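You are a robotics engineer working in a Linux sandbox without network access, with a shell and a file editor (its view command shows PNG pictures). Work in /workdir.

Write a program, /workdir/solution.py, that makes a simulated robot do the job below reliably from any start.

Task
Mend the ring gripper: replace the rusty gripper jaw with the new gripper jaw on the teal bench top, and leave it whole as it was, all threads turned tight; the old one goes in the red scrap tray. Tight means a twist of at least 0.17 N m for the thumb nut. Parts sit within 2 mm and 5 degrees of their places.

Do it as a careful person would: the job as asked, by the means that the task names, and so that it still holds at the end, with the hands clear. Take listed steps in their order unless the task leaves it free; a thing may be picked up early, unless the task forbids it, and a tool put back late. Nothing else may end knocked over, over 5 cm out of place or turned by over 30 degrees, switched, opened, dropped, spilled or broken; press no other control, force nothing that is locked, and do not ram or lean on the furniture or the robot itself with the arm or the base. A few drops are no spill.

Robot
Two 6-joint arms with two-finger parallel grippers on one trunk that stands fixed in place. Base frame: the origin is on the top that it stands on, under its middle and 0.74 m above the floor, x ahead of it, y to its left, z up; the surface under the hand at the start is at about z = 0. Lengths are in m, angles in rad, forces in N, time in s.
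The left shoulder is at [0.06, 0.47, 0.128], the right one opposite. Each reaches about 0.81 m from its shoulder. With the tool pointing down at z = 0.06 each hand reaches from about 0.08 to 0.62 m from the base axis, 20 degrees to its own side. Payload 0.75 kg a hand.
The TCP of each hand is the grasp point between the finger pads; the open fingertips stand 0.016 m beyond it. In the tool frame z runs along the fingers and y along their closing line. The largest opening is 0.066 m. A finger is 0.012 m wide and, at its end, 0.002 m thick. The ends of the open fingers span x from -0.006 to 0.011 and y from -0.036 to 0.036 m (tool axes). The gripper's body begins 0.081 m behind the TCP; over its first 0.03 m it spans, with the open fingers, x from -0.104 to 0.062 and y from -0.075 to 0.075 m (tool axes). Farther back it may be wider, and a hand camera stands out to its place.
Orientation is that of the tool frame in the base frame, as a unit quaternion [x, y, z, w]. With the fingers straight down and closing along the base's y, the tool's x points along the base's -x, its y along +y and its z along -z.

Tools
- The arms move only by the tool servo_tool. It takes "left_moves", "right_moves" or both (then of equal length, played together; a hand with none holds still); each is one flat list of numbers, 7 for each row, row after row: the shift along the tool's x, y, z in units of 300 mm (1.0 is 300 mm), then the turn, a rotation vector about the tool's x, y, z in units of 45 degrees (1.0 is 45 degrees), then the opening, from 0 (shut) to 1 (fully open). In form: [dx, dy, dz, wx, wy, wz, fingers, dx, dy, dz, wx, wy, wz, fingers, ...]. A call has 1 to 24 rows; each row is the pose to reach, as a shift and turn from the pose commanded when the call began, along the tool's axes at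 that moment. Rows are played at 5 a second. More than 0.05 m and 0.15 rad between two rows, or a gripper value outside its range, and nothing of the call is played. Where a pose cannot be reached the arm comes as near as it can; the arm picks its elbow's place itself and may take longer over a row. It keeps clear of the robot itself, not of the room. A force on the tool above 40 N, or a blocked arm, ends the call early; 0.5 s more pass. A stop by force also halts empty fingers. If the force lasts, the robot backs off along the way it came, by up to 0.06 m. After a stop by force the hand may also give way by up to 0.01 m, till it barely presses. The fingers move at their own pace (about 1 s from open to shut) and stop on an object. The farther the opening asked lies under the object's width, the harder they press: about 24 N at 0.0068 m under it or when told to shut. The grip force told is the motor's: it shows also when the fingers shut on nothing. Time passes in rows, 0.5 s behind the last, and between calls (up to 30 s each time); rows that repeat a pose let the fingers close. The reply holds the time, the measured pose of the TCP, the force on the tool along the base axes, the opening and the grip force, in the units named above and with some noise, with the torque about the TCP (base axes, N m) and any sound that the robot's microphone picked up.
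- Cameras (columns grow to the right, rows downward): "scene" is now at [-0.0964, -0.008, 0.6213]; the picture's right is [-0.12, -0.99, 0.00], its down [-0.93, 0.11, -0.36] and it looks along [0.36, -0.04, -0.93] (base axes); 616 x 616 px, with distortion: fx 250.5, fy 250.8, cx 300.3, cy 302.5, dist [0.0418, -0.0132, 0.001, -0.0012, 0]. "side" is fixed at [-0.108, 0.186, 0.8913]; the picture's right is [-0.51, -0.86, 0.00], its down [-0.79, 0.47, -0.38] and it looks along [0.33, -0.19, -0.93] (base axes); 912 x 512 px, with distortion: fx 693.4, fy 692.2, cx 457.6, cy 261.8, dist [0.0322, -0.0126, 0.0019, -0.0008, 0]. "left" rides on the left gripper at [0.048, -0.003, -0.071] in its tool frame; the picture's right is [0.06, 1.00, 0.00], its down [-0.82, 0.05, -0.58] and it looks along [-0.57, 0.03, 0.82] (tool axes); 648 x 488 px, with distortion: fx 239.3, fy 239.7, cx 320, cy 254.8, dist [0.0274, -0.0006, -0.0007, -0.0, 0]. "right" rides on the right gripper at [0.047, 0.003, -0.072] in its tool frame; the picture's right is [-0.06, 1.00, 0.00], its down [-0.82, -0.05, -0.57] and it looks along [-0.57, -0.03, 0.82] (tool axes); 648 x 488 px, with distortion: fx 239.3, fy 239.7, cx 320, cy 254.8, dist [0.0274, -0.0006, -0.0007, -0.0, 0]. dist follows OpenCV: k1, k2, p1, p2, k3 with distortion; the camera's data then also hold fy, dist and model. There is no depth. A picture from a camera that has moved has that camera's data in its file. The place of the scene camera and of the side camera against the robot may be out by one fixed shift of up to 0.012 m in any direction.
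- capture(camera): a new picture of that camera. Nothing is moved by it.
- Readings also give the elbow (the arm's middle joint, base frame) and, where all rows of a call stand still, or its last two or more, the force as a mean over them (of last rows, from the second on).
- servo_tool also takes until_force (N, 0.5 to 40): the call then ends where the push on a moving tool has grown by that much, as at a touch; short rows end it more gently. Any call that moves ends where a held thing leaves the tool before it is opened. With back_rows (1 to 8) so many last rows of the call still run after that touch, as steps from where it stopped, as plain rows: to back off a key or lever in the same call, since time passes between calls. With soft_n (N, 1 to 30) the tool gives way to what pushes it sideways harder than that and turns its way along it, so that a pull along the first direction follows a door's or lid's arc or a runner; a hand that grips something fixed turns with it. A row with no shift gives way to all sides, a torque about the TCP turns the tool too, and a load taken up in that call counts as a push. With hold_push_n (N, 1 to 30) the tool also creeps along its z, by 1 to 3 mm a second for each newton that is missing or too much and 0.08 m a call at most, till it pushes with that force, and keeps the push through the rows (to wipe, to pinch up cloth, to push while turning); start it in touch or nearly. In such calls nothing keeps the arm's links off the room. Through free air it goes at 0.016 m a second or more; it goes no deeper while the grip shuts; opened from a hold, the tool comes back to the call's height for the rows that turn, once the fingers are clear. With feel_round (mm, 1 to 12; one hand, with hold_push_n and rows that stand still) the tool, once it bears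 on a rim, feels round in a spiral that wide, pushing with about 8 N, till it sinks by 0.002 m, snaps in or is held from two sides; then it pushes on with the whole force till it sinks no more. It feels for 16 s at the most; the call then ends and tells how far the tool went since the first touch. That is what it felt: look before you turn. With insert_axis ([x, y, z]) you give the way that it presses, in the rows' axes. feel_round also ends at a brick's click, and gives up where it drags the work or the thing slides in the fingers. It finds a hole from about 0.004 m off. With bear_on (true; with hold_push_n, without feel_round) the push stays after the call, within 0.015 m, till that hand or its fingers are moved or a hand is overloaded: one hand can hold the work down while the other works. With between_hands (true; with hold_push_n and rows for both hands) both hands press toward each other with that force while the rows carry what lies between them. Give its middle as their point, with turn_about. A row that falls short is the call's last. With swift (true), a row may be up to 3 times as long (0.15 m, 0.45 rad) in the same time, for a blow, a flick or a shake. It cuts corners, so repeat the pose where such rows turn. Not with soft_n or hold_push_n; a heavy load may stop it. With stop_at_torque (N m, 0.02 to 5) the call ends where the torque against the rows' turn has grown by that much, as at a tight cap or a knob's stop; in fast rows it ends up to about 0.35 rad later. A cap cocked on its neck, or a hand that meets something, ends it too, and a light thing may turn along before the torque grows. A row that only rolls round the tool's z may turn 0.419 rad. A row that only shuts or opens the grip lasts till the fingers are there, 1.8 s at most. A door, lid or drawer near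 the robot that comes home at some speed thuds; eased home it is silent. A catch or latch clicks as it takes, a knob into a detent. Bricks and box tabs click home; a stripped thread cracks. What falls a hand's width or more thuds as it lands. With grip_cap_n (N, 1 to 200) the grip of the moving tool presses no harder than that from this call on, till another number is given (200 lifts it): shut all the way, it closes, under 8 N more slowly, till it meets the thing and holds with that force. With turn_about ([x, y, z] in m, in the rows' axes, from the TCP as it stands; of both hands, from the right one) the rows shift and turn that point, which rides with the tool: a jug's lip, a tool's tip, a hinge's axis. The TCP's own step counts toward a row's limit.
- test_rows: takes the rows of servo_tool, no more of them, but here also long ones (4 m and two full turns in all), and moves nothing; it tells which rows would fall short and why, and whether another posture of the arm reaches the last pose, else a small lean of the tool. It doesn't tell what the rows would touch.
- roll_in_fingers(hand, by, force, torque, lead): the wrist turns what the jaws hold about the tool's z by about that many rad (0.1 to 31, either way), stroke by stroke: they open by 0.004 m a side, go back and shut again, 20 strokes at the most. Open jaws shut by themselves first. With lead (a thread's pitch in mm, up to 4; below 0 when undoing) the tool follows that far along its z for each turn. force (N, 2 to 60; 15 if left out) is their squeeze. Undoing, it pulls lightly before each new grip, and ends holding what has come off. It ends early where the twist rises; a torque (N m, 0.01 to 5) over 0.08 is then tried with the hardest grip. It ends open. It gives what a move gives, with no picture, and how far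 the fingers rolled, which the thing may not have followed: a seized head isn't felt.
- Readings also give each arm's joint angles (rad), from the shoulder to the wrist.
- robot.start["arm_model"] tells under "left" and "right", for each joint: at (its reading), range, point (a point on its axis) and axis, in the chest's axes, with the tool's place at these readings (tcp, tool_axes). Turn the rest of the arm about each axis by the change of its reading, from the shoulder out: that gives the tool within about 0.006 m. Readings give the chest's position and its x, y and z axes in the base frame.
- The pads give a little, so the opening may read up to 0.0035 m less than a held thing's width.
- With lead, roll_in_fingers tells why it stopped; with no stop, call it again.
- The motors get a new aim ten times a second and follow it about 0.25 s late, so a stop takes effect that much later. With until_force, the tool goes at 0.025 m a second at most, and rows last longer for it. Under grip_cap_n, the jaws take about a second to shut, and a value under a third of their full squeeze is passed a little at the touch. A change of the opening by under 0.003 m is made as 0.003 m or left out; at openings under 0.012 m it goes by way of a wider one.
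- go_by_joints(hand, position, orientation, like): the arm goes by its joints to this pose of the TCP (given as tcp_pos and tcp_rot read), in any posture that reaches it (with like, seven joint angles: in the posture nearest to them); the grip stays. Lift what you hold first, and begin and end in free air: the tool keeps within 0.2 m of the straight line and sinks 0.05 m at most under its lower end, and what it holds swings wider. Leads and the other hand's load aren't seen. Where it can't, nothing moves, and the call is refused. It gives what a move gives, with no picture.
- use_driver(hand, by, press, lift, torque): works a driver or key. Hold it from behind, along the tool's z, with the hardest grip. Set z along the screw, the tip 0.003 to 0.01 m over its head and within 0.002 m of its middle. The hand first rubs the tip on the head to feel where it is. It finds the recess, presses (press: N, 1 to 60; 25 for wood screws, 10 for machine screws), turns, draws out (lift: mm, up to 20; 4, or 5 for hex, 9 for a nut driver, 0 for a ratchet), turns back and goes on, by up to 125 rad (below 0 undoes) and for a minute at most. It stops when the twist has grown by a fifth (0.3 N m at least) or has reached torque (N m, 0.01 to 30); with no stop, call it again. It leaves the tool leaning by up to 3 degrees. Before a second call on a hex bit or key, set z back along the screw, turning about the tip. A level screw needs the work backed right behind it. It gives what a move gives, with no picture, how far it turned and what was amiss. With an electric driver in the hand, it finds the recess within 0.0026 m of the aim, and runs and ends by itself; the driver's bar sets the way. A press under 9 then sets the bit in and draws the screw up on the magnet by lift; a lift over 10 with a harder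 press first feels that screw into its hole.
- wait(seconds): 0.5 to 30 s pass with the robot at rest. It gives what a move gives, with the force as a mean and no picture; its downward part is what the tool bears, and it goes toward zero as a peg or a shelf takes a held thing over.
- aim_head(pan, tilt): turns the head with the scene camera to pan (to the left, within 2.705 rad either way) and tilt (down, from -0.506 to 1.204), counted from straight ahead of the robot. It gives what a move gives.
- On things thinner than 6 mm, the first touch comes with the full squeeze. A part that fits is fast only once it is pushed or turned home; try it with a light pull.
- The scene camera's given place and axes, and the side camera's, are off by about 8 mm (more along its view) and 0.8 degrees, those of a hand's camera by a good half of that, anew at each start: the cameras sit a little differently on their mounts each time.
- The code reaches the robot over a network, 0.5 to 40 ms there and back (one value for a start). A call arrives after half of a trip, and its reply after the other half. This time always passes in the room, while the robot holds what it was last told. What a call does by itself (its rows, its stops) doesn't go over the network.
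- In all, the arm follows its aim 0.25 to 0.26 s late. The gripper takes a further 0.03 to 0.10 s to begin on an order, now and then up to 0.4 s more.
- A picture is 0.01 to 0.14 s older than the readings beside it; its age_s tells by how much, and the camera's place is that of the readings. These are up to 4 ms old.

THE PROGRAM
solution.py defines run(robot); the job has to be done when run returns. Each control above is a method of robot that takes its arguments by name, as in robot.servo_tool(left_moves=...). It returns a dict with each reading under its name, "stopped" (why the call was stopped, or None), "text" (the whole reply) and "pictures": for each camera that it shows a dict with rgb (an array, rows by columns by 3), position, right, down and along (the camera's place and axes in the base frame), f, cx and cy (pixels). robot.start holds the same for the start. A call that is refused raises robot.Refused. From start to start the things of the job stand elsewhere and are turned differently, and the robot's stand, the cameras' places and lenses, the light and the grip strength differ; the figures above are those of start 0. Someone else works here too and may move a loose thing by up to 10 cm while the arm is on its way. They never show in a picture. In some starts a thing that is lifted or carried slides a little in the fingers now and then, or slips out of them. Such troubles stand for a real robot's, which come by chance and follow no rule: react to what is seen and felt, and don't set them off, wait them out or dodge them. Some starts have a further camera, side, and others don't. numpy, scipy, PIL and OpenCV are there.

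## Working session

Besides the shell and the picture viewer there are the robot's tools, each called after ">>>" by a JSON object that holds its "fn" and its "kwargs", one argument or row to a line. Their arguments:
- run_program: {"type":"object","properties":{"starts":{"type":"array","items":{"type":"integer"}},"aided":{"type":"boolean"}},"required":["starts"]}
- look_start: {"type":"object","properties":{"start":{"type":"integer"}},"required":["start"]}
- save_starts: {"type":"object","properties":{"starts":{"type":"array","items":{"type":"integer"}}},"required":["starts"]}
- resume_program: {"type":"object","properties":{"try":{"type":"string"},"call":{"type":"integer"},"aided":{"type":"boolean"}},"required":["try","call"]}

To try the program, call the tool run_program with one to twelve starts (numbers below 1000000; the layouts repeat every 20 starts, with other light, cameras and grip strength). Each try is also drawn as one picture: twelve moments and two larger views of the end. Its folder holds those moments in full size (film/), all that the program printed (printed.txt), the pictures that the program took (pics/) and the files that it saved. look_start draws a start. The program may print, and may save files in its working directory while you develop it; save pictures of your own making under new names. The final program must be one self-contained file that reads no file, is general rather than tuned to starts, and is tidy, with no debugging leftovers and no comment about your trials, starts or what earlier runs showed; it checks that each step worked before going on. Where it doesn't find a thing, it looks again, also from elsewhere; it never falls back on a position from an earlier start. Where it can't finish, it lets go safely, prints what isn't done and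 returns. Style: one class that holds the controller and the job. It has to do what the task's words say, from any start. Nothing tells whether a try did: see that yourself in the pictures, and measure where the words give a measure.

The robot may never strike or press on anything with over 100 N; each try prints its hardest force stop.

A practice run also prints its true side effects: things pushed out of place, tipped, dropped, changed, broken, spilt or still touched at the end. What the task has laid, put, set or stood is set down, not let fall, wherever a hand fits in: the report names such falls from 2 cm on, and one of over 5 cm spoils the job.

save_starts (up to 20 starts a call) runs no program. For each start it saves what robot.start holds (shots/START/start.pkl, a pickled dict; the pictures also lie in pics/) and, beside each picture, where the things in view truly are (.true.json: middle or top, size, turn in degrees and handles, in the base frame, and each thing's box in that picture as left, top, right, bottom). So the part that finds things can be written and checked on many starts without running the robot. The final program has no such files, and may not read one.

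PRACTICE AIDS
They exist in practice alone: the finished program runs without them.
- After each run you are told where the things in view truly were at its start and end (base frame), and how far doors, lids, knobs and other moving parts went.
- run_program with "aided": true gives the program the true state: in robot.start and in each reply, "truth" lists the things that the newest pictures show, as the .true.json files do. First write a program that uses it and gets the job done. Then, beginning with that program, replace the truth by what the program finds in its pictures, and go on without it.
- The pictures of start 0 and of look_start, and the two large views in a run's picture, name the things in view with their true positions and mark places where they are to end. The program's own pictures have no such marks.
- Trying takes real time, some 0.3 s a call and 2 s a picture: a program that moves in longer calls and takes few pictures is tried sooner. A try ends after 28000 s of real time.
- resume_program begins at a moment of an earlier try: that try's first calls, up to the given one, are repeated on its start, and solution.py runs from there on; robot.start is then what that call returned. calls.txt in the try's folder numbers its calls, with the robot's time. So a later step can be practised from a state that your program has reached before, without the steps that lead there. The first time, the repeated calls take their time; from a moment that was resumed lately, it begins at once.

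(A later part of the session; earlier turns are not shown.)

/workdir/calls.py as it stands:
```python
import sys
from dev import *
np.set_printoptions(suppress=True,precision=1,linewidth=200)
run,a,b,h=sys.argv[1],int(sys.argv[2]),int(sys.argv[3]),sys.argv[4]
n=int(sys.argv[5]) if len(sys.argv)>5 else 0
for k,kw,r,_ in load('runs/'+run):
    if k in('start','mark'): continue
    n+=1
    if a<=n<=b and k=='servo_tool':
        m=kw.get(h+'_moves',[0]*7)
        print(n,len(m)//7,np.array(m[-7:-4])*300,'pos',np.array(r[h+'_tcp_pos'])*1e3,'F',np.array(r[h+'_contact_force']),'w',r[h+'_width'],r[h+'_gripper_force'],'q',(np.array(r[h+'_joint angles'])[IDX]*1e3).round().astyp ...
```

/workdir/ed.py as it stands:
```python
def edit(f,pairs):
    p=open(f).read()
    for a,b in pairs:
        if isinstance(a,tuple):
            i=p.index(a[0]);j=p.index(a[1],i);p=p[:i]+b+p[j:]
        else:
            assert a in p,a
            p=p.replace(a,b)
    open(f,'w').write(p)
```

>>> {"fn": "run_program", "kwargs": {
  "starts": [0,1,2,3,4,5,6,8,9,10,13,14],
  "aided": true
}}

```text
start 0: the program ran to its end; ended at 663 s after 502 calls; force stops 0; side effects: none; picture: runs/022_start0/film.png
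truly, at the start (base frame, m): gripper jaw middle [0.208, 0.207, 0.024], turned 138.0 degrees; gripper jaw middle [0.172, 0.043, 0.066], turned 30.0 degrees; gripper jaw middle [0.128, 0.043, 0.066], turned 150.0 degrees; jaw cover middle [0.15, 0.03, 0.072], turned -90.0 degrees; guard ring middle [0.15, 0.03, 0.075], turned -90.0 degrees; thumb nut middle [0.189, 0.008, 0.086], turned -90.0 degrees; thumb nut middle [0.15, 0.075, 0.086], turned -90.0 degrees; thumb nut middle [0.111, 0.008, 0.086], turned -90.0 degrees; rusty gripper jaw middle [0.15, 0.005, 0.066], turned -90.0 degrees; red scrap tray top [0.144, -0.161, 0.004], turned -109.0 degrees; leaflet middle [0.386, -0.016, 0.133], turned -84.0 degrees; scrap tray middle [0.144, -0.161, 0.015], turned -109.0 degrees
truly, at the end (base frame, m): gripper jaw middle [0.208, 0.207, 0.024], turned 138.0 degrees; gripper jaw middle [0.172, 0.043, 0.066], turned 30.0 degrees; gripper jaw middle [0.128, 0.043, 0.066], turned 150.0 degrees; jaw cover middle [0.305, 0.282, 0.012], turned -135.0 degrees; guard ring middle [-0.032, 0.168, 0.01], turned -90.0 degrees; thumb nut middle [0.089, 0.16, 0.017], turned 101.0 degrees; thumb nut middle [0.147, 0.161, 0.017], turned 58.0 degrees; thumb nut middle [0.03, 0.1, 0.017], turned 6.0 degrees; rusty gripper jaw middle [0.051, -0.099, 0.024], turned 161.0 degrees; red scrap tray top [0.144, -0.161, 0.004], turned -109.0 degrees; scrap tray middle [0.144, -0.161, 0.015], turned -109.0 degrees
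Trying to put the rusty jaw in the tray: the scrap tray is not where it was
Trying to put the rusty jaw in the tray: the scrap tray is not where it was
Trying to put the rusty jaw in the tray: the scrap tray is not where it was
Trying to put the rusty jaw in the tray: the scrap tray is not where it was
Trying to put the rusty jaw in the tray: the scrap tray is not where it was
Trying to put the rusty jaw in the tray: the scrap tray is not where it was
Not done: put the rusty jaw in the tray; fit the new jaw; fit the jaw cover; fit the guard ring; screw on the thumb nut 1; screw on the thumb nut 2; screw on the thumb nut 3; check the ring gripper

start 1: the program ran to its end; ended at 744 s after 574 calls; force stops 0; side effects: none; picture: runs/022_start1/film.png
truly, at the start (base frame, m): gripper jaw middle [0.175, 0.157, 0.024], turned -172.0 degrees; gripper jaw middle [0.172, 0.043, 0.066], turned 30.0 degrees; gripper jaw middle [0.128, 0.043, 0.066], turned 150.0 degrees; jaw cover middle [0.15, 0.03, 0.072], turned -90.0 degrees; guard ring middle [0.15, 0.03, 0.075], turned -90.0 degrees; thumb nut middle [0.189, 0.008, 0.086], turned -90.0 degrees; thumb nut middle [0.15, 0.075, 0.086], turned -90.0 degrees; thumb nut middle [0.111, 0.008, 0.086], turned -90.0 degrees; rusty gripper jaw middle [0.15, 0.005, 0.066], turned -90.0 degrees; red scrap tray top [0.11, -0.286, 0.004], turned -100.0 degrees; leaflet middle [0.361, -0.068, 0.133], turned -99.0 degrees; scrap tray middle [0.11, -0.286, 0.015], turned -100.0 degrees
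truly, at the end (base frame, m): gripper jaw middle [0.175, 0.157, 0.024], turned -172.0 degrees; gripper jaw middle [0.172, 0.043, 0.066], turned 30.0 degrees; gripper jaw middle [0.128, 0.043, 0.066], turned 150.0 degrees; jaw cover middle [0.268, 0.229, 0.012], turned -90.0 degrees; guard ring middle [-0.032, 0.17, 0.01], turned -90.0 degrees; thumb nut middle [0.058, 0.15, 0.017], turned 20.0 degrees; thumb nut middle [0.12, 0.159, 0.017], turned 61.0 degrees; thumb nut middle [0.038, 0.097, 0.017], turned 23.0 degrees; rusty gripper jaw middle [0.148, -0.111, 0.024], turned -100.0 degrees; red scrap tray top [0.11, -0.286, 0.004], turned -100.0 degrees; scrap tray middle [0.11, -0.286, 0.015], turned -100.0 degrees
Trying to put the rusty jaw in the tray: the scrap tray is not where it was
Trying to put the rusty jaw in the tray: the scrap tray is not where it was
Trying to put the rusty jaw in the tray: the scrap tray is not where it was
Trying to put the rusty jaw in the tray: the scrap tray is not where it was
Trying to put the rusty jaw in the tray: the scrap tray is not where it was
Trying to put the rusty jaw in the tray: the scrap tray is not where it was
Not done: put the rusty jaw in the tray; fit the new jaw; fit the jaw cover; fit the guard ring; screw on the thumb nut 1; screw on the thumb nut 2; screw on the thumb nut 3; check the ring gripper

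start 2: the program ran to its end; ended at 299 s after 193 calls; force stops 0; side effects: none; picture: runs/022_start2/film.png
truly, at the start (base frame, m): gripper jaw middle [0.338, -0.141, 0.024], turned 54.0 degrees; gripper jaw middle [0.272, -0.057, 0.066], turned 30.0 degrees; gripper jaw middle [0.228, -0.057, 0.066], turned 150.0 degrees; jaw cover middle [0.25, -0.07, 0.072], turned -90.0 degrees; guard ring middle [0.25, -0.07, 0.075], turned -90.0 degrees; thumb nut middle [0.289, -0.092, 0.086], turned -90.0 degrees; thumb nut middle [0.25, -0.025, 0.086], turned -90.0 degrees; thumb nut middle [0.211, -0.092, 0.086], turned -90.0 degrees; rusty gripper jaw middle [0.25, -0.095, 0.066], turned -90.0 degrees; red scrap tray top [0.215, -0.284, 0.004], turned -72.0 degrees; leaflet middle [0.5, -0.042, 0.133], turned -92.0 degrees; scrap tray middle [0.215, -0.284, 0.015], turned -72.0 degrees
truly, at the end (base frame, m): gripper jaw middle [0.338, -0.141, 0.024], turned 54.0 degrees; gripper jaw middle [0.272, -0.057, 0.066], turned 30.0 degrees; gripper jaw middle [0.228, -0.057, 0.066], turned 150.0 degrees; jaw cover middle [0.25, -0.07, 0.072], turned -90.0 degrees; guard ring middle [0.25, -0.07, 0.075], turned -90.0 degrees; thumb nut middle [0.289, -0.092, 0.086], turned -90.0 degrees; thumb nut middle [0.129, -0.07, 0.017], turned -1.0 degrees; thumb nut middle [0.211, -0.093, 0.092], turned 58.0 degrees; rusty gripper jaw middle [0.25, -0.095, 0.066], turned -90.0 degrees; red scrap tray top [0.215, -0.284, 0.004], turned -72.0 degrees; scrap tray middle [0.215, -0.284, 0.015], turned -72.0 degrees
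Trying to take off the thumb nut 2: the thumb nut 2 slipped out of the fingers
Trying to take off the thumb nut 3: there is no room to turn the thumb nut 3
Trying to take off the thumb nut 3: there is no room to turn the thumb nut 3
Trying to take off the thumb nut 3: there is no room to turn the thumb nut 3
Trying to take off the thumb nut 3: there is no room to turn the thumb nut 3
Trying to take off the thumb nut 3: there is no room to turn the thumb nut 3
Trying to take off the thumb nut 3: there is no room to turn the thumb nut 3
Not done: take off the thumb nut 3; take off the guard ring; take off the jaw cover; find the rusty jaw; put the rusty jaw in the tray; fit the new jaw; fit the jaw cover; fit the guard ring; screw on the thumb nut 1; screw on the thumb nut 2; screw on the thumb nut 3; check the ring gripper

start 3: the program ran to its end; ended at 651 s after 488 calls; force stops 0; side effects: none; picture: runs/022_start3/film.png
truly, at the start (base frame, m): gripper jaw middle [0.066, 0.105, 0.024], turned 116.0 degrees; gripper jaw middle [0.172, -0.057, 0.066], turned 30.0 degrees; gripper jaw middle [0.128, -0.057, 0.066], turned 150.0 degrees; jaw cover middle [0.15, -0.07, 0.072], turned -90.0 degrees; guard ring middle [0.15, -0.07, 0.075], turned -90.0 degrees; thumb nut middle [0.189, -0.092, 0.086], turned -90.0 degrees; thumb nut middle [0.15, -0.025, 0.086], turned -90.0 degrees; thumb nut middle [0.111, -0.092, 0.086], turned -90.0 degrees; rusty gripper jaw middle [0.15, -0.095, 0.066], turned -90.0 degrees; red scrap tray top [0.11, -0.277, 0.004], turned -121.0 degrees; leaflet middle [0.376, -0.132, 0.133], turned -80.0 degrees; scrap tray middle [0.11, -0.277, 0.015], turned -121.0 degrees
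truly, at the end (base frame, m): gripper jaw middle [0.066, 0.105, 0.024], turned 116.0 degrees; gripper jaw middle [0.172, -0.057, 0.066], turned 30.0 degrees; gripper jaw middle [0.128, -0.057, 0.066], turned 150.0 degrees; jaw cover middle [-0.128, -0.24, 0.012], turned -90.0 degrees; guard ring middle [-0.059, -0.12, 0.01], turned -90.0 degrees; thumb nut middle [0.022, -0.159, 0.017], turned 67.0 degrees; thumb nut middle [0.031, -0.109, 0.017], turned 157.0 degrees; thumb nut middle [0.21, -0.198, 0.017], turned 112.0 degrees; rusty gripper jaw middle [0.021, -0.219, 0.024], turned -121.0 degrees; red scrap tray top [0.11, -0.277, 0.004], turned -121.0 degrees; scrap tray middle [0.11, -0.277, 0.015], turned -121.0 degrees; leaflet middle [0.376, -0.132, 0.133], turned -80.0 degrees
Trying to put the rusty jaw in the tray: the scrap tray is not where it was
Trying to put the rusty jaw in the tray: the scrap tray is nowhere to be seen
Trying to put the rusty jaw in the tray: the scrap tray is nowhere to be seen
Trying to put the rusty jaw in the tray: the scrap tray is not where it was
Trying to put the rusty jaw in the tray: the scrap tray is nowhere to be seen
Trying to put the rusty jaw in the tray: the scrap tray is not where it was
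Not done: put the rusty jaw in the tray; fit the new jaw; fit the jaw cover; fit the guard ring; screw on the thumb nut 1; screw on the thumb nut 2; screw on the thumb nut 3; check the ring gripper

start 4: the program ran to its end; ended at 621 s after 480 calls; force stops 0; side effects: none; picture: runs/022_start4/film.png
truly, at the start (base frame, m): gripper jaw middle [0.309, -0.059, 0.024], turned 72.0 degrees; gripper jaw middle [0.222, 0.043, 0.066], turned 30.0 degrees; gripper jaw middle [0.178, 0.043, 0.066], turned 150.0 degrees; jaw cover middle [0.2, 0.03, 0.072], turned -90.0 degrees; guard ring middle [0.2, 0.03, 0.075], turned -90.0 degrees; thumb nut middle [0.239, 0.008, 0.086], turned -90.0 degrees; thumb nut middle [0.2, 0.075, 0.086], turned -90.0 degrees; thumb nut middle [0.161, 0.008, 0.086], turned -90.0 degrees; rusty gripper jaw middle [0.2, 0.005, 0.066], turned -90.0 degrees; red scrap tray top [0.208, -0.168, 0.004], turned -104.0 degrees; leaflet middle [0.455, 0.053, 0.133], turned -96.0 degrees; scrap tray middle [0.208, -0.168, 0.015], turned -104.0 degrees
truly, at the end (base frame, m): gripper jaw middle [0.309, -0.059, 0.024], turned 72.0 degrees; gripper jaw middle [0.222, 0.043, 0.066], turned 30.0 degrees; gripper jaw middle [0.178, 0.043, 0.066], turned 150.0 degrees; jaw cover middle [0.296, 0.243, 0.012], turned -87.0 degrees; guard ring middle [0.079, 0.17, 0.01], turned -91.0 degrees; thumb nut middle [0.258, 0.162, 0.017], turned 111.0 degrees; thumb nut middle [0.088, 0.082, 0.017], turned -25.0 degrees; thumb nut middle [0.197, 0.163, 0.017], turned 65.0 degrees; rusty gripper jaw middle [0.121, -0.1, 0.024], turned -103.0 degrees; red scrap tray top [0.208, -0.168, 0.004], turned -104.0 degrees; scrap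 tray middle [0.208, -0.168, 0.015], turned -104.0 degrees
Trying to put the rusty jaw in the tray: the scrap tray is not where it was
Trying to put the rusty jaw in the tray: the scrap tray is not where it was
Trying to put the rusty jaw in the tray: the scrap tray is not where it was
Trying to put the rusty jaw in the tray: the scrap tray is not where it was
Trying to put the rusty jaw in the tray: the scrap tray is not where it was
Trying to put the rusty jaw in the tray: the scrap tray is not where it was
Not done: put the rusty jaw in the tray; fit the new jaw; fit the jaw cover; fit the guard ring; screw on the thumb nut 1; screw on the thumb nut 2; screw on the thumb nut 3; check the ring gripper

start 5: the program ran to its end; ended at 638 s after 489 calls; force stops 0; side effects: none; picture: runs/022_start5/film.png
truly, at the start (base frame, m): gripper jaw middle [0.128, 0.16, 0.024], turned -156.0 degrees; gripper jaw middle [0.272, 0.143, 0.066], turned 30.0 degrees; gripper jaw middle [0.228, 0.143, 0.066], turned 150.0 degrees; jaw cover middle [0.25, 0.13, 0.072], turned -90.0 degrees; guard ring middle [0.25, 0.13, 0.075], turned -90.0 degrees; thumb nut middle [0.289, 0.108, 0.086], turned -90.0 degrees; thumb nut middle [0.25, 0.175, 0.086], turned -90.0 degrees; thumb nut middle [0.211, 0.108, 0.086], turned -90.0 degrees; rusty gripper jaw middle [0.25, 0.105, 0.066], turned -90.0 degrees; red scrap tray top [0.222, -0.137, 0.004], turned -77.0 degrees; leaflet middle [0.493, 0.163, 0.133], turned -101.0 degrees; scrap tray middle [0.222, -0.137, 0.015], turned -77.0 degrees
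truly, at the end (base frame, m): gripper jaw middle [0.128, 0.16, 0.024], turned -156.0 degrees; gripper jaw middle [0.272, 0.143, 0.066], turned 30.0 degrees; gripper jaw middle [0.228, 0.143, 0.066], turned 150.0 degrees; jaw cover middle [0.348, 0.332, 0.012], turned -90.0 degrees; guard ring middle [0.041, 0.129, 0.01], turned -90.0 degrees; thumb nut middle [0.138, 0.049, 0.017], turned 21.0 degrees; thumb nut middle [0.139, 0.111, 0.017], turned -19.0 degrees; thumb nut middle [0.288, 0.259, 0.017], turned 67.0 degrees; rusty gripper jaw middle [0.13, -0.042, 0.024], turned 103.0 degrees; red scrap tray top [0.222, -0.137, 0.004], turned -77.0 degrees; scrap tray middle [0.222, -0.137, 0.015], turned -77.0 degrees; leaflet middle [0.493, 0.163, 0.133], turned -101.0 degrees
Trying to put the rusty jaw in the tray: the scrap tray is not where it was
Trying to put the rusty jaw in the tray: the scrap tray is not where it was
Trying to put the rusty jaw in the tray: the scrap tray is not where it was
Trying to put the rusty jaw in the tray: the scrap tray is not where it was
Trying to put the rusty jaw in the tray: the scrap tray is not where it was
Trying to put the rusty jaw in the tray: the scrap tray is not where it was
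Not done: put the rusty jaw in the tray; fit the new jaw; fit the jaw cover; fit the guard ring; screw on the thumb nut 1; screw on the thumb nut 2; screw on the thumb nut 3; check the ring gripper

start 6: the program ran to its end; ended at 678 s after 535 calls; force stops 0; side effects: none; picture: runs/022_start6/film.png
truly, at the start (base frame, m): gripper jaw middle [0.222, 0.246, 0.024], turned -99.0 degrees; gripper jaw middle [0.272, 0.043, 0.066], turned 30.0 degrees; gripper jaw middle [0.228, 0.043, 0.066], turned 150.0 degrees; jaw cover middle [0.25, 0.03, 0.072], turned -90.0 degrees; guard ring middle [0.25, 0.03, 0.075], turned -90.0 degrees; thumb nut middle [0.289, 0.008, 0.086], turned -90.0 degrees; thumb nut middle [0.25, 0.075, 0.086], turned -90.0 degrees; thumb nut middle [0.211, 0.008, 0.086], turned -90.0 degrees; rusty gripper jaw middle [0.25, 0.005, 0.066], turned -90.0 degrees; red scrap tray top [0.135, -0.261, 0.004], turned -75.0 degrees; leaflet middle [0.43, 0.015, 0.133], turned -91.0 degrees; scrap tray middle [0.135, -0.261, 0.015], turned -75.0 degrees
truly, at the end (base frame, m): gripper jaw middle [0.222, 0.246, 0.024], turned -99.0 degrees; gripper jaw middle [0.272, 0.043, 0.066], turned 30.0 degrees; gripper jaw middle [0.228, 0.043, 0.066], turned 150.0 degrees; jaw cover middle [0.334, 0.315, 0.012], turned -90.0 degrees; guard ring middle [0.102, 0.139, 0.01], turned -90.0 degrees; thumb nut middle [0.191, 0.157, 0.017], turned 113.0 degrees; thumb nut middle [0.13, 0.049, 0.017], turned 111.0 degrees; thumb nut middle [0.252, 0.156, 0.017], turned 64.0 degrees; rusty gripper jaw middle [0.257, -0.102, 0.024], turned -75.0 degrees; red scrap tray top [0.135, -0.261, 0.004], turned -75.0 degrees; scrap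 tray middle [0.135, -0.261, 0.015], turned -75.0 degrees
Trying to put the rusty jaw in the tray: the scrap tray is not where it was
Trying to put the rusty jaw in the tray: the scrap tray is not where it was
Trying to put the rusty jaw in the tray: the scrap tray is not where it was
Trying to put the rusty jaw in the tray: the scrap tray is not where it was
Trying to put the rusty jaw in the tray: the scrap tray is not where it was
Trying to put the rusty jaw in the tray: the scrap tray is not where it was
Not done: put the rusty jaw in the tray; fit the new jaw; fit the jaw cover; fit the guard ring; screw on the thumb nut 1; screw on the thumb nut 2; screw on the thumb nut 3; check the ring gripper

start 8: the program ran to its end; ended at 1408 s after 1727 calls; force stops 0; side effects: none; picture: runs/022_start8/film.png
truly, at the start (base frame, m): gripper jaw middle [0.245, 0.206, 0.024], turned -5.0 degrees; gripper jaw middle [0.122, 0.093, 0.066], turned 30.0 degrees; gripper jaw middle [0.078, 0.093, 0.066], turned 150.0 degrees; jaw cover middle [0.1, 0.08, 0.072], turned -90.0 degrees; guard ring middle [0.1, 0.08, 0.075], turned -90.0 degrees; thumb nut middle [0.139, 0.058, 0.086], turned -90.0 degrees; thumb nut middle [0.1, 0.125, 0.086], turned -90.0 degrees; thumb nut middle [0.061, 0.058, 0.086], turned -90.0 degrees; rusty gripper jaw middle [0.1, 0.055, 0.066], turned -90.0 degrees; red scrap tray top [0.063, -0.134, 0.004], turned -97.0 degrees
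truly, at the end (base frame, m): gripper jaw middle [0.1, 0.054, 0.066], turned -90.0 degrees; gripper jaw middle [0.122, 0.093, 0.066], turned 30.0 degrees; gripper jaw middle [0.078, 0.093, 0.066], turned 150.0 degrees; jaw cover middle [0.1, 0.079, 0.072], turned -90.0 degrees; guard ring middle [-0.132, 0.141, 0.01], turned -98.0 degrees; thumb nut middle [-0.037, 0.17, 0.017], turned 113.0 degrees; thumb nut middle [-0.017, 0.12, 0.017], turned 113.0 degrees; thumb nut middle [0.222, 0.147, 0.017], turned 23.0 degrees; rusty gripper jaw middle [0.061, -0.131, 0.028], turned 128.0 degrees; red scrap tray top [0.063, -0.134, 0.004], turned -97.0 degrees
Trying to fit the guard ring: the guard ring does not go in
Trying to fit the guard ring: the guard ring does not go in
Trying to fit the guard ring: the guard ring does not go in
Trying to fit the guard ring: the guard ring does not go in
Trying to fit the guard ring: the guard ring does not go in
Trying to fit the guard ring: the guard ring does not go in
Not done: fit the guard ring; screw on the thumb nut 1; screw on the thumb nut 2; screw on the thumb nut 3; check the ring gripper

start 9: the program ran to its end; ended at 770 s after 627 calls; force stops 0; side effects: none; picture: runs/022_start9/film.png
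truly, at the start (base frame, m): gripper jaw middle [0.12, 0.196, 0.024], turned -77.0 degrees; gripper jaw middle [0.372, 0.143, 0.066], turned 30.0 degrees; gripper jaw middle [0.328, 0.143, 0.066], turned 150.0 degrees; jaw cover middle [0.35, 0.13, 0.072], turned -90.0 degrees; guard ring middle [0.35, 0.13, 0.075], turned -90.0 degrees; thumb nut middle [0.389, 0.108, 0.086], turned -90.0 degrees; thumb nut middle [0.35, 0.175, 0.086], turned -90.0 degrees; thumb nut middle [0.311, 0.108, 0.086], turned -90.0 degrees; rusty gripper jaw middle [0.35, 0.105, 0.066], turned -90.0 degrees; red scrap tray top [0.334, -0.128, 0.004], turned -94.0 degrees; scrap tray middle [0.334, -0.128, 0.015], turned -94.0 degrees; leaflet middle [0.559, 0.195, 0.133], turned -86.0 degrees
truly, at the end (base frame, m): gripper jaw middle [0.12, 0.196, 0.024], turned -77.0 degrees; gripper jaw middle [0.372, 0.143, 0.066], turned 30.0 degrees; gripper jaw middle [0.328, 0.143, 0.066], turned 150.0 degrees; jaw cover middle [0.348, 0.348, 0.012], turned -90.0 degrees; guard ring middle [0.178, 0.06, 0.01], turned -90.0 degrees; thumb nut middle [0.347, 0.258, 0.017], turned 59.0 degrees; thumb nut middle [0.239, 0.13, 0.017], turned 158.0 degrees; thumb nut middle [0.239, 0.19, 0.017], turned 20.0 degrees; rusty gripper jaw middle [0.218, -0.071, 0.024], turned -94.0 degrees; red scrap tray top [0.334, -0.128, 0.004], turned -94.0 degrees; scrap tray middle [0.334, -0.128, 0.015], turned -94.0 degrees
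Trying to put the rusty jaw in the tray: the scrap tray is not where it was
Trying to put the rusty jaw in the tray: the scrap tray is not where it was
Trying to put the rusty jaw in the tray: the scrap tray is not where it was
Trying to put the rusty jaw in the tray: the scrap tray is not where it was
Trying to put the rusty jaw in the tray: the scrap tray is not where it was
Trying to put the rusty jaw in the tray: the scrap tray is not where it was
Not done: put the rusty jaw in the tray; fit the new jaw; fit the jaw cover; fit the guard ring; screw on the thumb nut 1; screw on the thumb nut 2; screw on the thumb nut 3; check the ring gripper

start 10: the program ran to its end; ended at 640 s after 498 calls; force stops 0; side effects: none; picture: runs/022_start10/film.png
truly, at the start (base frame, m): gripper jaw middle [0.293, -0.01, 0.024], turned -94.0 degrees; gripper jaw middle [0.222, 0.043, 0.066], turned 30.0 degrees; gripper jaw middle [0.178, 0.043, 0.066], turned 150.0 degrees; jaw cover middle [0.2, 0.03, 0.072], turned -90.0 degrees; guard ring middle [0.2, 0.03, 0.075], turned -90.0 degrees; thumb nut middle [0.239, 0.008, 0.086], turned -90.0 degrees; thumb nut middle [0.2, 0.075, 0.086], turned -90.0 degrees; thumb nut middle [0.161, 0.008, 0.086], turned -90.0 degrees; rusty gripper jaw middle [0.2, 0.005, 0.066], turned -90.0 degrees; red scrap tray top [0.183, -0.199, 0.004], turned -64.0 degrees; leaflet middle [0.437, 0.066, 0.133], turned -90.0 degrees; scrap tray middle [0.183, -0.199, 0.015], turned -64.0 degrees
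truly, at the end (base frame, m): gripper jaw middle [0.293, -0.01, 0.024], turned -94.0 degrees; gripper jaw middle [0.222, 0.043, 0.066], turned 30.0 degrees; gripper jaw middle [0.178, 0.043, 0.066], turned 150.0 degrees; jaw cover middle [0.0, 0.13, 0.012], turned -45.0 degrees; guard ring middle [0.267, 0.222, 0.01], turned -45.0 degrees; thumb nut middle [0.088, 0.119, 0.017], turned 18.0 degrees; thumb nut middle [0.198, 0.161, 0.017], turned 65.0 degrees; thumb nut middle [0.079, 0.07, 0.017], turned 11.0 degrees; rusty gripper jaw middle [0.121, -0.098, 0.024], turned -63.0 degrees; red scrap tray top [0.183, -0.199, 0.004], turned -64.0 degrees; scrap tray middle [0.183, -0.199, 0.015], turned -64.0 degrees
Trying to put the rusty jaw in the tray: the scrap tray is not where it was
Trying to put the rusty jaw in the tray: the scrap tray is not where it was
Trying to put the rusty jaw in the tray: the scrap tray is not where it was
Trying to put the rusty jaw in the tray: the scrap tray is not where it was
Trying to put the rusty jaw in the tray: the scrap tray is not where it was
Trying to put the rusty jaw in the tray: the scrap tray is not where it was
Not done: put the rusty jaw in the tray; fit the new jaw; fit the jaw cover; fit the guard ring; screw on the thumb nut 1; screw on the thumb nut 2; screw on the thumb nut 3; check the ring gripper

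start 13: the program ran to its end; ended at 748 s after 595 calls; force stops 0; side effects: none; picture: runs/022_start13/film.png
truly, at the start (base frame, m): gripper jaw middle [0.318, -0.085, 0.024], turned 93.0 degrees; gripper jaw middle [0.322, 0.093, 0.066], turned 30.0 degrees; gripper jaw middle [0.278, 0.093, 0.066], turned 150.0 degrees; jaw cover middle [0.3, 0.08, 0.072], turned -90.0 degrees; guard ring middle [0.3, 0.08, 0.075], turned -90.0 degrees; thumb nut middle [0.339, 0.058, 0.086], turned -90.0 degrees; thumb nut middle [0.3, 0.125, 0.086], turned -90.0 degrees; thumb nut middle [0.261, 0.058, 0.086], turned -90.0 degrees; rusty gripper jaw middle [0.3, 0.055, 0.066], turned -90.0 degrees; red scrap tray top [0.209, -0.076, 0.004], turned -57.0 degrees; leaflet middle [0.52, 0.08, 0.133], turned -103.0 degrees; scrap tray middle [0.209, -0.076, 0.015], turned -57.0 degrees
truly, at the end (base frame, m): gripper jaw middle [0.3, 0.054, 0.066], turned -90.0 degrees; gripper jaw middle [0.322, 0.093, 0.066], turned 30.0 degrees; gripper jaw middle [0.278, 0.093, 0.066], turned 150.0 degrees; jaw cover middle [0.3, 0.08, 0.072], turned -90.0 degrees; guard ring middle [0.3, 0.079, 0.075], turned -90.0 degrees; thumb nut middle [0.298, 0.208, 0.017], turned 67.0 degrees; thumb nut middle [0.145, 0.113, 0.017], turned -82.0 degrees; thumb nut middle [0.178, 0.07, 0.017], turned 109.0 degrees; rusty gripper jaw middle [0.194, -0.052, 0.028], turned 124.0 degrees; red scrap tray top [0.209, -0.076, 0.004], turned -57.0 degrees
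Trying to take off the thumb nut 1: the thumb nut 1 slipped out of the fingers
Trying to put the rusty jaw in the tray: the scrap tray is not where it was
Trying to put the rusty jaw in the tray: the scrap tray is not where it was
Trying to fit the new jaw: the right hand does not make out the ring gripper
Trying to screw on the thumb nut 1: no hand gets at the thumb nut 1
Trying to screw on the thumb nut 1: no hand gets at the thumb nut 1
Trying to screw on the thumb nut 1: no hand gets at the thumb nut 1
Trying to screw on the thumb nut 1: no hand gets at the thumb nut 1
Trying to screw on the thumb nut 1: no hand gets at the thumb nut 1
Trying to screw on the thumb nut 1: no hand gets at the thumb nut 1
Not done: screw on the thumb nut 1; screw on the thumb nut 2; screw on the thumb nut 3; check the ring gripper

start 14: the program ran to its end; ended at 807 s after 567 calls; force stops 0; side effects: none; picture: runs/022_start14/film.png
truly, at the start (base frame, m): gripper jaw middle [0.042, 0.155, 0.024], turned -34.0 degrees; gripper jaw middle [0.172, -0.007, 0.066], turned 30.0 degrees; gripper jaw middle [0.128, -0.007, 0.066], turned 150.0 degrees; jaw cover middle [0.15, -0.02, 0.072], turned -90.0 degrees; guard ring middle [0.15, -0.02, 0.075], turned -90.0 degrees; thumb nut middle [0.189, -0.042, 0.086], turned -90.0 degrees; thumb nut middle [0.15, 0.025, 0.086], turned -90.0 degrees; thumb nut middle [0.111, -0.042, 0.086], turned -90.0 degrees; rusty gripper jaw middle [0.15, -0.045, 0.066], turned -90.0 degrees; red scrap tray top [0.214, -0.307, 0.004], turned -98.0 degrees; leaflet middle [0.431, -0.051, 0.133], turned -91.0 degrees; scrap tray middle [0.214, -0.307, 0.015], turned -98.0 degrees
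truly, at the end (base frame, m): gripper jaw middle [0.042, 0.155, 0.024], turned -34.0 degrees; gripper jaw middle [0.172, -0.007, 0.066], turned 30.0 degrees; gripper jaw middle [0.128, -0.007, 0.066], turned 150.0 degrees; jaw cover middle [-0.111, -0.09, 0.012], turned -90.0 degrees; guard ring middle [0.021, -0.148, 0.01], turned -45.0 degrees; thumb nut middle [0.168, -0.131, 0.017], turned -140.0 degrees; thumb nut middle [0.15, -0.148, 0.017], turned 9.0 degrees; thumb nut middle [0.209, -0.148, 0.017], turned 16.0 degrees; rusty gripper jaw middle [0.268, -0.107, 0.024], turned 83.0 degrees; red scrap tray top [0.214, -0.306, 0.004], turned -98.0 degrees; scrap tray middle [0.214, -0.306, 0.015], turned -98.0 degrees
Trying to take off the thumb nut 3: the thumb nut 3 slipped out of the fingers
Trying to put the rusty jaw in the tray: the scrap tray is not where it was
Trying to put the rusty jaw in the tray: the scrap tray is not where it was
Trying to put the rusty jaw in the tray: the scrap tray is not where it was
Trying to put the rusty jaw in the tray: the scrap tray is not where it was
Trying to put the rusty jaw in the tray: the scrap tray is not where it was
Trying to put the rusty jaw in the tray: the scrap tray is not where it was
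Not done: put the rusty jaw in the tray; fit the new jaw; fit the jaw cover; fit the guard ring; screw on the thumb nut 1; screw on the thumb nut 2; screw on the thumb nut 3; check the ring gripper
```

```bash
cd /workdir
cat > slides.py <<'EOF'
import sys,re,glob,numpy as np
for d in sorted(glob.glob(f'runs/{sys.argv[1]}_*'),key=lambda d:int(d.split('start')[1])):
    out=[];cur=[];name=''
    for l in open(d+'/trace.txt'):
        m=re.search(r'load .* held \[([^\]]*)\]',l)
        if m: cur.append(float(m.group(1).split()[2]))
        if re.search(r'> leave|slipped out',l) and 'TROUBLE' in l or '> leave' in l:
            n=re.search(r'(nut \d|ring|cover|rusty|new)',l).group(1).replace('nut ','n')[:3]
            z0={'n':29,'rin':22,'cov':23,'rus':24,'new':24}.get(n,29)
            s=max(cur)-z0 if cur else 0
            out.append(n+(f'+{s:.0f}' if s>2 else '')+('!DROP@'+l.split()[0] if 'slipped' in l else ''));cur=[]
    print(d[5:],' '.join(out))
EOF
python slides.py 022; for s in 2 13 14; do echo --- $s; grep -B7 -A16 -m1 "TROUBLE.*slipped" runs/022_start$s/trace.txt | grep -v "> follow\|> travel\|> discover" | sed 's/  */ /g' | cut -c1-170; done
```

```text
022_start0 n1 n2 n3 rin cov rus+10 rus
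022_start1 n1 n2 n3 rin cov rus
022_start2 n1 n2!DROP@166
022_start3 n1 n2 n3+2 rin cov rus+2
022_start4 n1 n2 n3 rin cov+9 rus+7 rus
022_start5 n1+3 n2 n3 rin cov rus rus
022_start6 n1 n2 n3 rin cov rus
022_start8 n1 n2+3 n3 rin cov rus new new cov rin+3 rin
022_start9 n1+2 n2 n3 rin cov rus rus+7 rus+14 rus+6
022_start10 n1+2 n2+19 n3+2 rin cov rus+8 rus
022_start13 n1!DROP@80 n2 n3 rin+3 cov rus+7 new new cov rin
022_start14 n1 n2+3 n3!DROP@257 rin cov rus+8 rus+3
--- 2
 157 231.8 dip -8.0 moved [-0.1 0. -0.3] F [ 7.1 18.1 -10. ] sag [ 1. -14. -3. 8. -3. -7.] fr 19
 157 231.8 < False
 164 242.2 roll 5.76 tq 0.0 w 0.0205 tool [-0.5 -1.1 36.6]
 164 242.2 > comes_off thumb nut 2
 165 243.0 dip -8.0 moved [-0.6 0.2 10.5] F [ 1.6 4.1 -4.7] sag [ -0. -14. -3. 10. -2. -7.] fr 19
 165 243.0 < True
 166 245.6 !! stopped in row 7 (right hand): the held thing left the tool; the commanded pose is now the measured one
 166 245.6 TROUBLE Trouble('the thumb nut 2 slipped out of the fingers')
 168 247.7 > take_off thumb nut 2
 168 247.7 > find thumb nut 2
 168 247.7 > visit [212.1 -91. 0. ]
 171 254.8 look#11 loc=True 0.74/336 corr [-0.2 0.2 -0.2 -0.1 -0. -0.1]
 171 254.8 accept thumb nut 2 False 0.00/0 at 
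 173 258.4 > visit [ 260.7 -108.1 15. ]
 175 261.9 look#12 loc=True 0.78/360 corr [ 0.2 -0.6 0.1 0.1 0.1 0.1]
 175 261.9 accept thumb nut 2 False 0.00/0 at 
 175 261.9 > visit [311.5 -34.8 15. ]
 177 263.6 look#13 loc=True 0.75/419 corr [ 0.1 0.5 0.3 -0.1 -0. 0.1]
--- 13
 75 120.0 < True
 77 121.7 look#6 loc=True 0.78/489 corr [ 0.2 -0.1 0. 0. 0.1 0.1]
 load 0.85/40x2 held [ 0.3 0.2 29.3] tilt [ 0.9 -0.3] to seat [ 0.1 -1.6 37.8 -0.5 0.6 0.5] true-est [-0.3 0.5 0.2] yaw 66.0 tilt 1
 77 121.7 > put_aside thumb nut 1
 80 132.3 !! heard: thud
 80 132.3 !! stopped in row 17 (left hand): the held thing left the tool; the commanded pose is now the measured one
 80 132.3 TROUBLE Trouble('the thumb nut 1 slipped out of the fingers')
 82 134.5 > take_off thumb nut 1
 82 134.5 > find thumb nut 1
 82 134.5 > visit [193.4 85.1 0. ]
 84 137.5 look#7 loc=True 0.94/133 corr [-0.4 0.6 -0.1 -0.4 0.1 -0.1]
 84 137.5 accept thumb nut 1 True 0.89/71 [ -47.7 28.2 -85.2 -99.8 -149.2 -0. ] at [-155.2 33.1 32.8 179.8 -5.9 0. ] true-est [ 0.2 -0.2 1.2] yaw -82.0 tilt 180
 84 137.5 == True 73 calls 92 s
 84 137.5 == take off the thumb nut 2
 84 137.5 > take_off thumb nut 2
 84 137.5 > unscrew thumb nut 2
 84 137.5 > wrist_span thumb nut 2
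 84 137.5 < [130. 460.]
 84 137.5 > reach_nut thumb nut 2 2.269
 87 145.0 look#8 loc=True 0.87/550 corr [ 0.3 -0. 0.2 0.1 -0.1 0.1]
--- 14
 254 393.4 dip -8.0 moved [0.2 0.1 6.5] F [ 0. 0.3 -6.8] sag [ -3. -15. 5. 9. -3. -8.] fr 21
 254 393.4 < True
 256 395.2 look#16 loc=True 0.85/350 corr [ 0.3 -0.4 0.5 -0.1 0.1 -0. ]
 load 0.84/41x2 held [ 1.4 0.2 28.7] tilt [-0.3 -0. ] to seat [-0.7 0. 37.9 0.5 -1.1 0.3] true-est [0. 0.6 0.1] yaw 60.0 tilt 1
 256 395.2 > put_aside thumb nut 3
 257 397.2 !! stopped in row 5 (right hand): the held thing left the tool; the commanded pose is now the measured one
 257 397.2 TROUBLE Trouble('the thumb nut 3 slipped out of the fingers')
 259 399.8 > take_off thumb nut 3
 259 399.8 > find thumb nut 3
 259 399.8 > visit [ 123.9 -114. 0. ]
 262 406.5 look#17 loc=True 0.86/393 corr [-0.2 0.2 -0.3 0. 0.1 0.2]
 262 406.5 accept thumb nut 3 False 0.00/0 at 
 264 410.2 > visit [215.1 -28.5 15. ]
 266 414.3 look#18 loc=True 0.82/249 corr [ 0.7 0.2 -0.1 -0.1 -0. -0.1]
 266 414.3 accept thumb nut 3 False 0.52/12 [ 44.7 -17.5 -107.3 -1.1 -0.1 105. ] at [ 17.9 -110.6 -0.3 -0.1 -0. 105.4] 
 266 414.3 > visit [178.9 31.9 15. ]
 268 415.9 look#19 loc=True 0.81/409 corr [-0.3 0.2 0.3 0. -0.1 -0. ]
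```

```bash
cd /workdir && for s in 0 4 9 10 13 14; do echo --- $s; grep "load \|> leave\|> fetch" runs/022_start$s/trace.txt | sed 's/  */ /g; s/to seat \[[^]]*\]//' | awk '/> (fetch|leave)/{printf "\n%s %s %s:", $4,$5,$6; next} {match($0,/load [^ ]*/); a=substr($0,RSTART+5,RLENGTH-5); match($0,/held \[[^]]*\]/); h=substr($0,RSTART+6,RLENGTH-7); match($0,/tilt \[[^]]*\]/); t=substr($0,RSTART+6,RLENGTH-7); match($0,/est \[[^]]*\]/); e=substr($0,RSTART+5,RLENGTH-6); split(h,H," "); split(e,E," "); split(t,T," "); printf " (%s x%.0f z%.0f p%.0f e%.0f T%s)", a,H[1],H[3],T[1],E[3],$NF}' | grep "fetch rusty\|fetch jaw\|fetch new" | cut -c1-330; done
```

```text
--- 0
fetch jaw cover: (0.74/106x2 x3 z22 p0 e-0 T1) (0.76/111x2 x3 z22 p0 e-1 T0)
fetch rusty jaw: (0.82/68x2 x7 z24 p-1 e1 T1) (0.96/79x2 x7 z24 p-1 e0 T1) (0.85/70x2 x7 z24 p-0 e0 T0) (0.89/73x2 x7 z25 p-2 e-0 T0) (0.82/68x2 x7 z24 p-1 e-0 T1) (0.83/69x2 x7 z25 p-2 e1 T1) (0.79/66x2 x7 z25 p-2 e1 T1) (0.90/75x2 x7 z25 p-2 e-0 T0) (0.82/67x2 x7 z24 p-1 e-2 T1) (0.80/66x2 x7 z25 p-2 e1 T1) (0.86/71x2 x7 z25 p
fetch rusty jaw: (0.88/73x2 x6 z24 p-1 e0 T0) (0.92/76x2 x6 z24 p-1 e1 T1) (0.78/65x2 x7 z23 p-0 e-0 T1) (0.88/73x2 x6 z24 p-2 e0 T0) (0.83/69x2 x6 z24 p-1 e1 T0) (0.78/65x2 x6 z24 p-2 e1 T1) (0.86/71x2 x6 z24 p-1 e0 T1) (0.84/70x2 x6 z24 p-2 e-0 T1) (0.78/65x2 x6 z24 p-1 e-0 T1) (0.76/63x2 x6 z24 p-1 e1 T0) (0.80/66x2 x6 z24 p-
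--- 4
fetch jaw cover: (0.73/107x2 x2 z26 p2 e0 T1) (0.82/127x2 x1 z32 p2 e-1 T1)
fetch rusty jaw: (0.93/78x2 x6 z24 p-0 e1 T1) (0.93/78x2 x6 z24 p-0 e-1 T1) (0.89/74x2 x7 z24 p-1 e0 T0) (0.82/69x2 x7 z24 p-2 e0 T1) (0.83/70x2 x7 z24 p-1 e-0 T1) (0.85/71x2 x7 z24 p-2 e1 T1) (0.85/71x2 x7 z24 p-2 e0 T1) (0.86/74x2 x6 z27 p-1 e-0 T1) (0.87/76x2 x6 z31 p1 e-0 T3) (0.87/76x2 x6 z31 p1 e0 T1)
fetch rusty jaw: (0.86/73x2 x6 z24 p-1 e1 T0) (0.95/81x2 x6 z23 p-0 e0 T1) (0.80/67x2 x6 z23 p-0 e1 T0) (0.83/70x2 x6 z23 p-0 e0 T1) (0.83/70x2 x6 z23 p-1 e1 T0) (0.86/72x2 x6 z24 p-0 e0 T1) (0.84/71x2 x6 z26 p-1 e0 T2) (0.80/68x2 x6 z25 p-0 e1 T1) (0.82/70x2 x6 z25 p1 e-1 T1) (0.89/76x2 x6 z25 p0 e-0 T2) (0.82/70x2 x6 z25 p1 e1
--- 9
fetch jaw cover: (0.80/114x2 x3 z22 p0 e-0 T1) (0.79/114x2 x3 z22 p0 e-1 T0)
fetch rusty jaw: (0.81/74x2 x7 z24 p-1 e0 T1) (0.87/80x2 x6 z24 p-0 e2 T1)
fetch rusty jaw: (0.82/73x2 x6 z24 p0 e1 T1) (0.92/83x2 x6 z24 p-1 e-0 T1) (0.96/86x2 x7 z23 p-1 e-0 T0) (0.85/78x2 x6 z27 p-1 e0 T1) (0.87/80x2 x7 z26 p-1 e-1 T0) (0.89/84x2 x6 z31 p0 e2 T2) (0.83/78x2 x6 z31 p0 e2 T3) (0.89/84x2 x6 z31 p1 e2 T3) (0.86/80x2 x6 z30 p1 e1 T2) (0.84/79x2 x6 z31 p0 e0 T1) (0.84/78x2 x6 z31 p1 e1 T1
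fetch rusty jaw: (0.91/81x2 x7 z23 p-1 e0 T1) (0.91/82x2 x7 z23 p-1 e0 T3) (0.89/79x2 x8 z22 p-1 e-0 T2) (0.90/80x2 x7 z22 p-2 e0 T1) (0.90/80x2 x8 z22 p-2 e-1 T1) (0.93/83x2 x7 z22 p-2 e1 T2) (0.91/81x2 x7 z22 p-2 e1 T2) (0.93/83x2 x7 z22 p-2 e1 T1) (0.85/76x2 x7 z22 p-2 e1 T1) (0.88/80x2 x7 z26 p-1 e0 T0) (0.93/86x2 x7 z26 p-0
fetch rusty jaw: (0.93/83x2 x6 z23 p-1 e1 T0) (0.91/81x2 x6 z23 p-1 e-0 T2) (0.94/84x2 x7 z22 p-1 e-0 T1) (0.91/82x2 x7 z23 p-2 e0 T1) (0.89/80x2 x7 z23 p-2 e-0 T1) (0.96/85x2 x7 z23 p-2 e1 T2) (0.93/83x2 x7 z23 p-2 e1 T2) (0.88/78x2 x7 z23 p-2 e2 T0) (0.84/75x2 x7 z22 p-3 e0 T1) (0.94/84x2 x7 z23 p-2 e1 T2) (0.92/82x2 x7 z23 p-
--- 10
fetch jaw cover: (0.66/95x2 x3 z21 p0 e0 T1) (0.79/114x2 x3 z21 p0 e-1 T0)
fetch rusty jaw: (0.92/88x2 x6 z24 p-0 e1 T0) (0.91/87x2 x6 z24 p0 e-0 T1) (0.86/83x2 x6 z23 p-0 e-1 T0) (0.89/85x2 x6 z24 p-1 e0 T1) (0.92/88x2 x6 z24 p-1 e-0 T0) (0.91/87x2 x6 z24 p-1 e1 T2) (0.93/92x2 x6 z29 p0 e0 T0) (0.92/91x2 x6 z29 p-0 e-1 T1) (0.94/93x2 x6 z29 p-0 e1 T1) (0.88/87x2 x6 z29 p-1 e1 T1) (0.86/85x2 x6 z29 p-1
fetch rusty jaw: (0.94/88x2 x6 z22 p-0 e0 T0) (0.86/80x2 x6 z22 p-0 e0 T1) (0.91/86x2 x6 z22 p-0 e0 T1) (0.88/83x2 x6 z22 p-1 e-0 T1) (0.97/91x2 x6 z22 p-0 e0 T0) (0.94/88x2 x6 z22 p-0 e0 T0) (0.91/86x2 x6 z22 p-0 e-0 T1) (0.90/85x2 x6 z22 p-0 e-0 T1) (0.90/85x2 x6 z22 p-0 e-0 T1) (0.89/84x2 x6 z22 p-1 e-0 T1) (0.97/91x2 x6 z22 
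--- 13
fetch jaw cover: (0.76/109x2 x3 z21 p0 e-0 T0) (0.76/110x2 x3 z22 p0 e-0 T1)
fetch rusty jaw: (0.91/83x2 x7 z24 p-0 e0 T1) (0.81/75x2 x6 z28 p1 e2 T2) (0.81/76x2 x7 z28 p1 e1 T1) (0.87/81x2 x6 z28 p1 e0 T1) (0.88/82x2 x6 z28 p1 e2 T2) (0.90/84x2 x6 z28 p1 e2 T2) (0.95/88x2 x6 z28 p1 e1 T1) (0.94/87x2 x6 z28 p1 e1 T1) (0.93/87x2 x6 z31 p3 e2 T2) (0.95/90x2 x6 z30 p3 e1 T0)
fetch new jaw:
fetch new jaw: (0.79/52x2 x1 z25 p0 e-1 T1) (0.80/53x2 x1 z25 p0 e-0 T1)
fetch new jaw: (0.85/75x2 x6 z23 p-0 e0 T1) (0.77/68x2 x6 z23 p-2 e1 T0) (0.77/68x2 x6 z23 p-2 e1 T2) (0.75/66x2 x6 z23 p-3 e1 T1) (0.83/73x2 x6 z23 p-2 e1 T1) (0.78/69x2 x6 z23 p-3 e1 T1) (0.83/73x2 x6 z23 p-2 e1 T1) (0.84/74x2 x6 z23 p-2 e0 T1) (0.70/54x2 x6 z24 p-3 e1 T2)
fetch jaw cover: (0.82/118x2 x3 z22 p0 e0 T0) (0.76/110x2 x3 z22 p0 e-1 T1) (0.78/112x2 x3 z22 p0 e-1 T0) (0.79/114x2 x3 z22 p0 e-0 T1) (0.78/111x2 x3 z22 p0 e-0 T1) (0.78/98x2 x3 z22 p1 e0 T0)
--- 14
fetch jaw cover: (0.79/108x2 x3 z22 p-0 e-0 T0) (0.77/108x2 x3 z24 p-0 e-0 T1)
fetch rusty jaw: (0.85/84x2 x7 z24 p-0 e-0 T1) (0.85/84x2 x7 z24 p-0 e-1 T1) (0.88/86x2 x7 z23 p-0 e-1 T0) (0.90/88x2 x7 z24 p-0 e-1 T0) (0.87/85x2 x7 z24 p-0 e-1 T1) (0.90/88x2 x7 z24 p-0 e0 T1) (0.93/91x2 x7 z24 p-0 e0 T0) (0.92/90x2 x7 z24 p-0 e-0 T0) (0.84/82x2 x7 z24 p-0 e-0 T1) (0.88/86x2 x7 z24 p-0 e-0 T0) (0.96/94x2 x7 z
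fetch rusty jaw: (0.77/75x2 x6 z24 p-0 e0 T0) (0.93/90x2 x6 z24 p-0 e-0 T1) (0.94/92x2 x6 z24 p-0 e-0 T0) (0.84/82x2 x6 z24 p-1 e-1 T0) (0.88/86x2 x6 z24 p-0 e-1 T0) (0.87/86x2 x6 z27 p-0 e0 T1) (0.92/90x2 x6 z27 p0 e1 T1) (0.89/88x2 x6 z27 p-1 e-1 T1) (0.85/83x2 x6 z26 p-1 e-0 T1) (0.87/85x2 x6 z27 p-0 e-1 T0) (0.95/93x2 x6 z26
```

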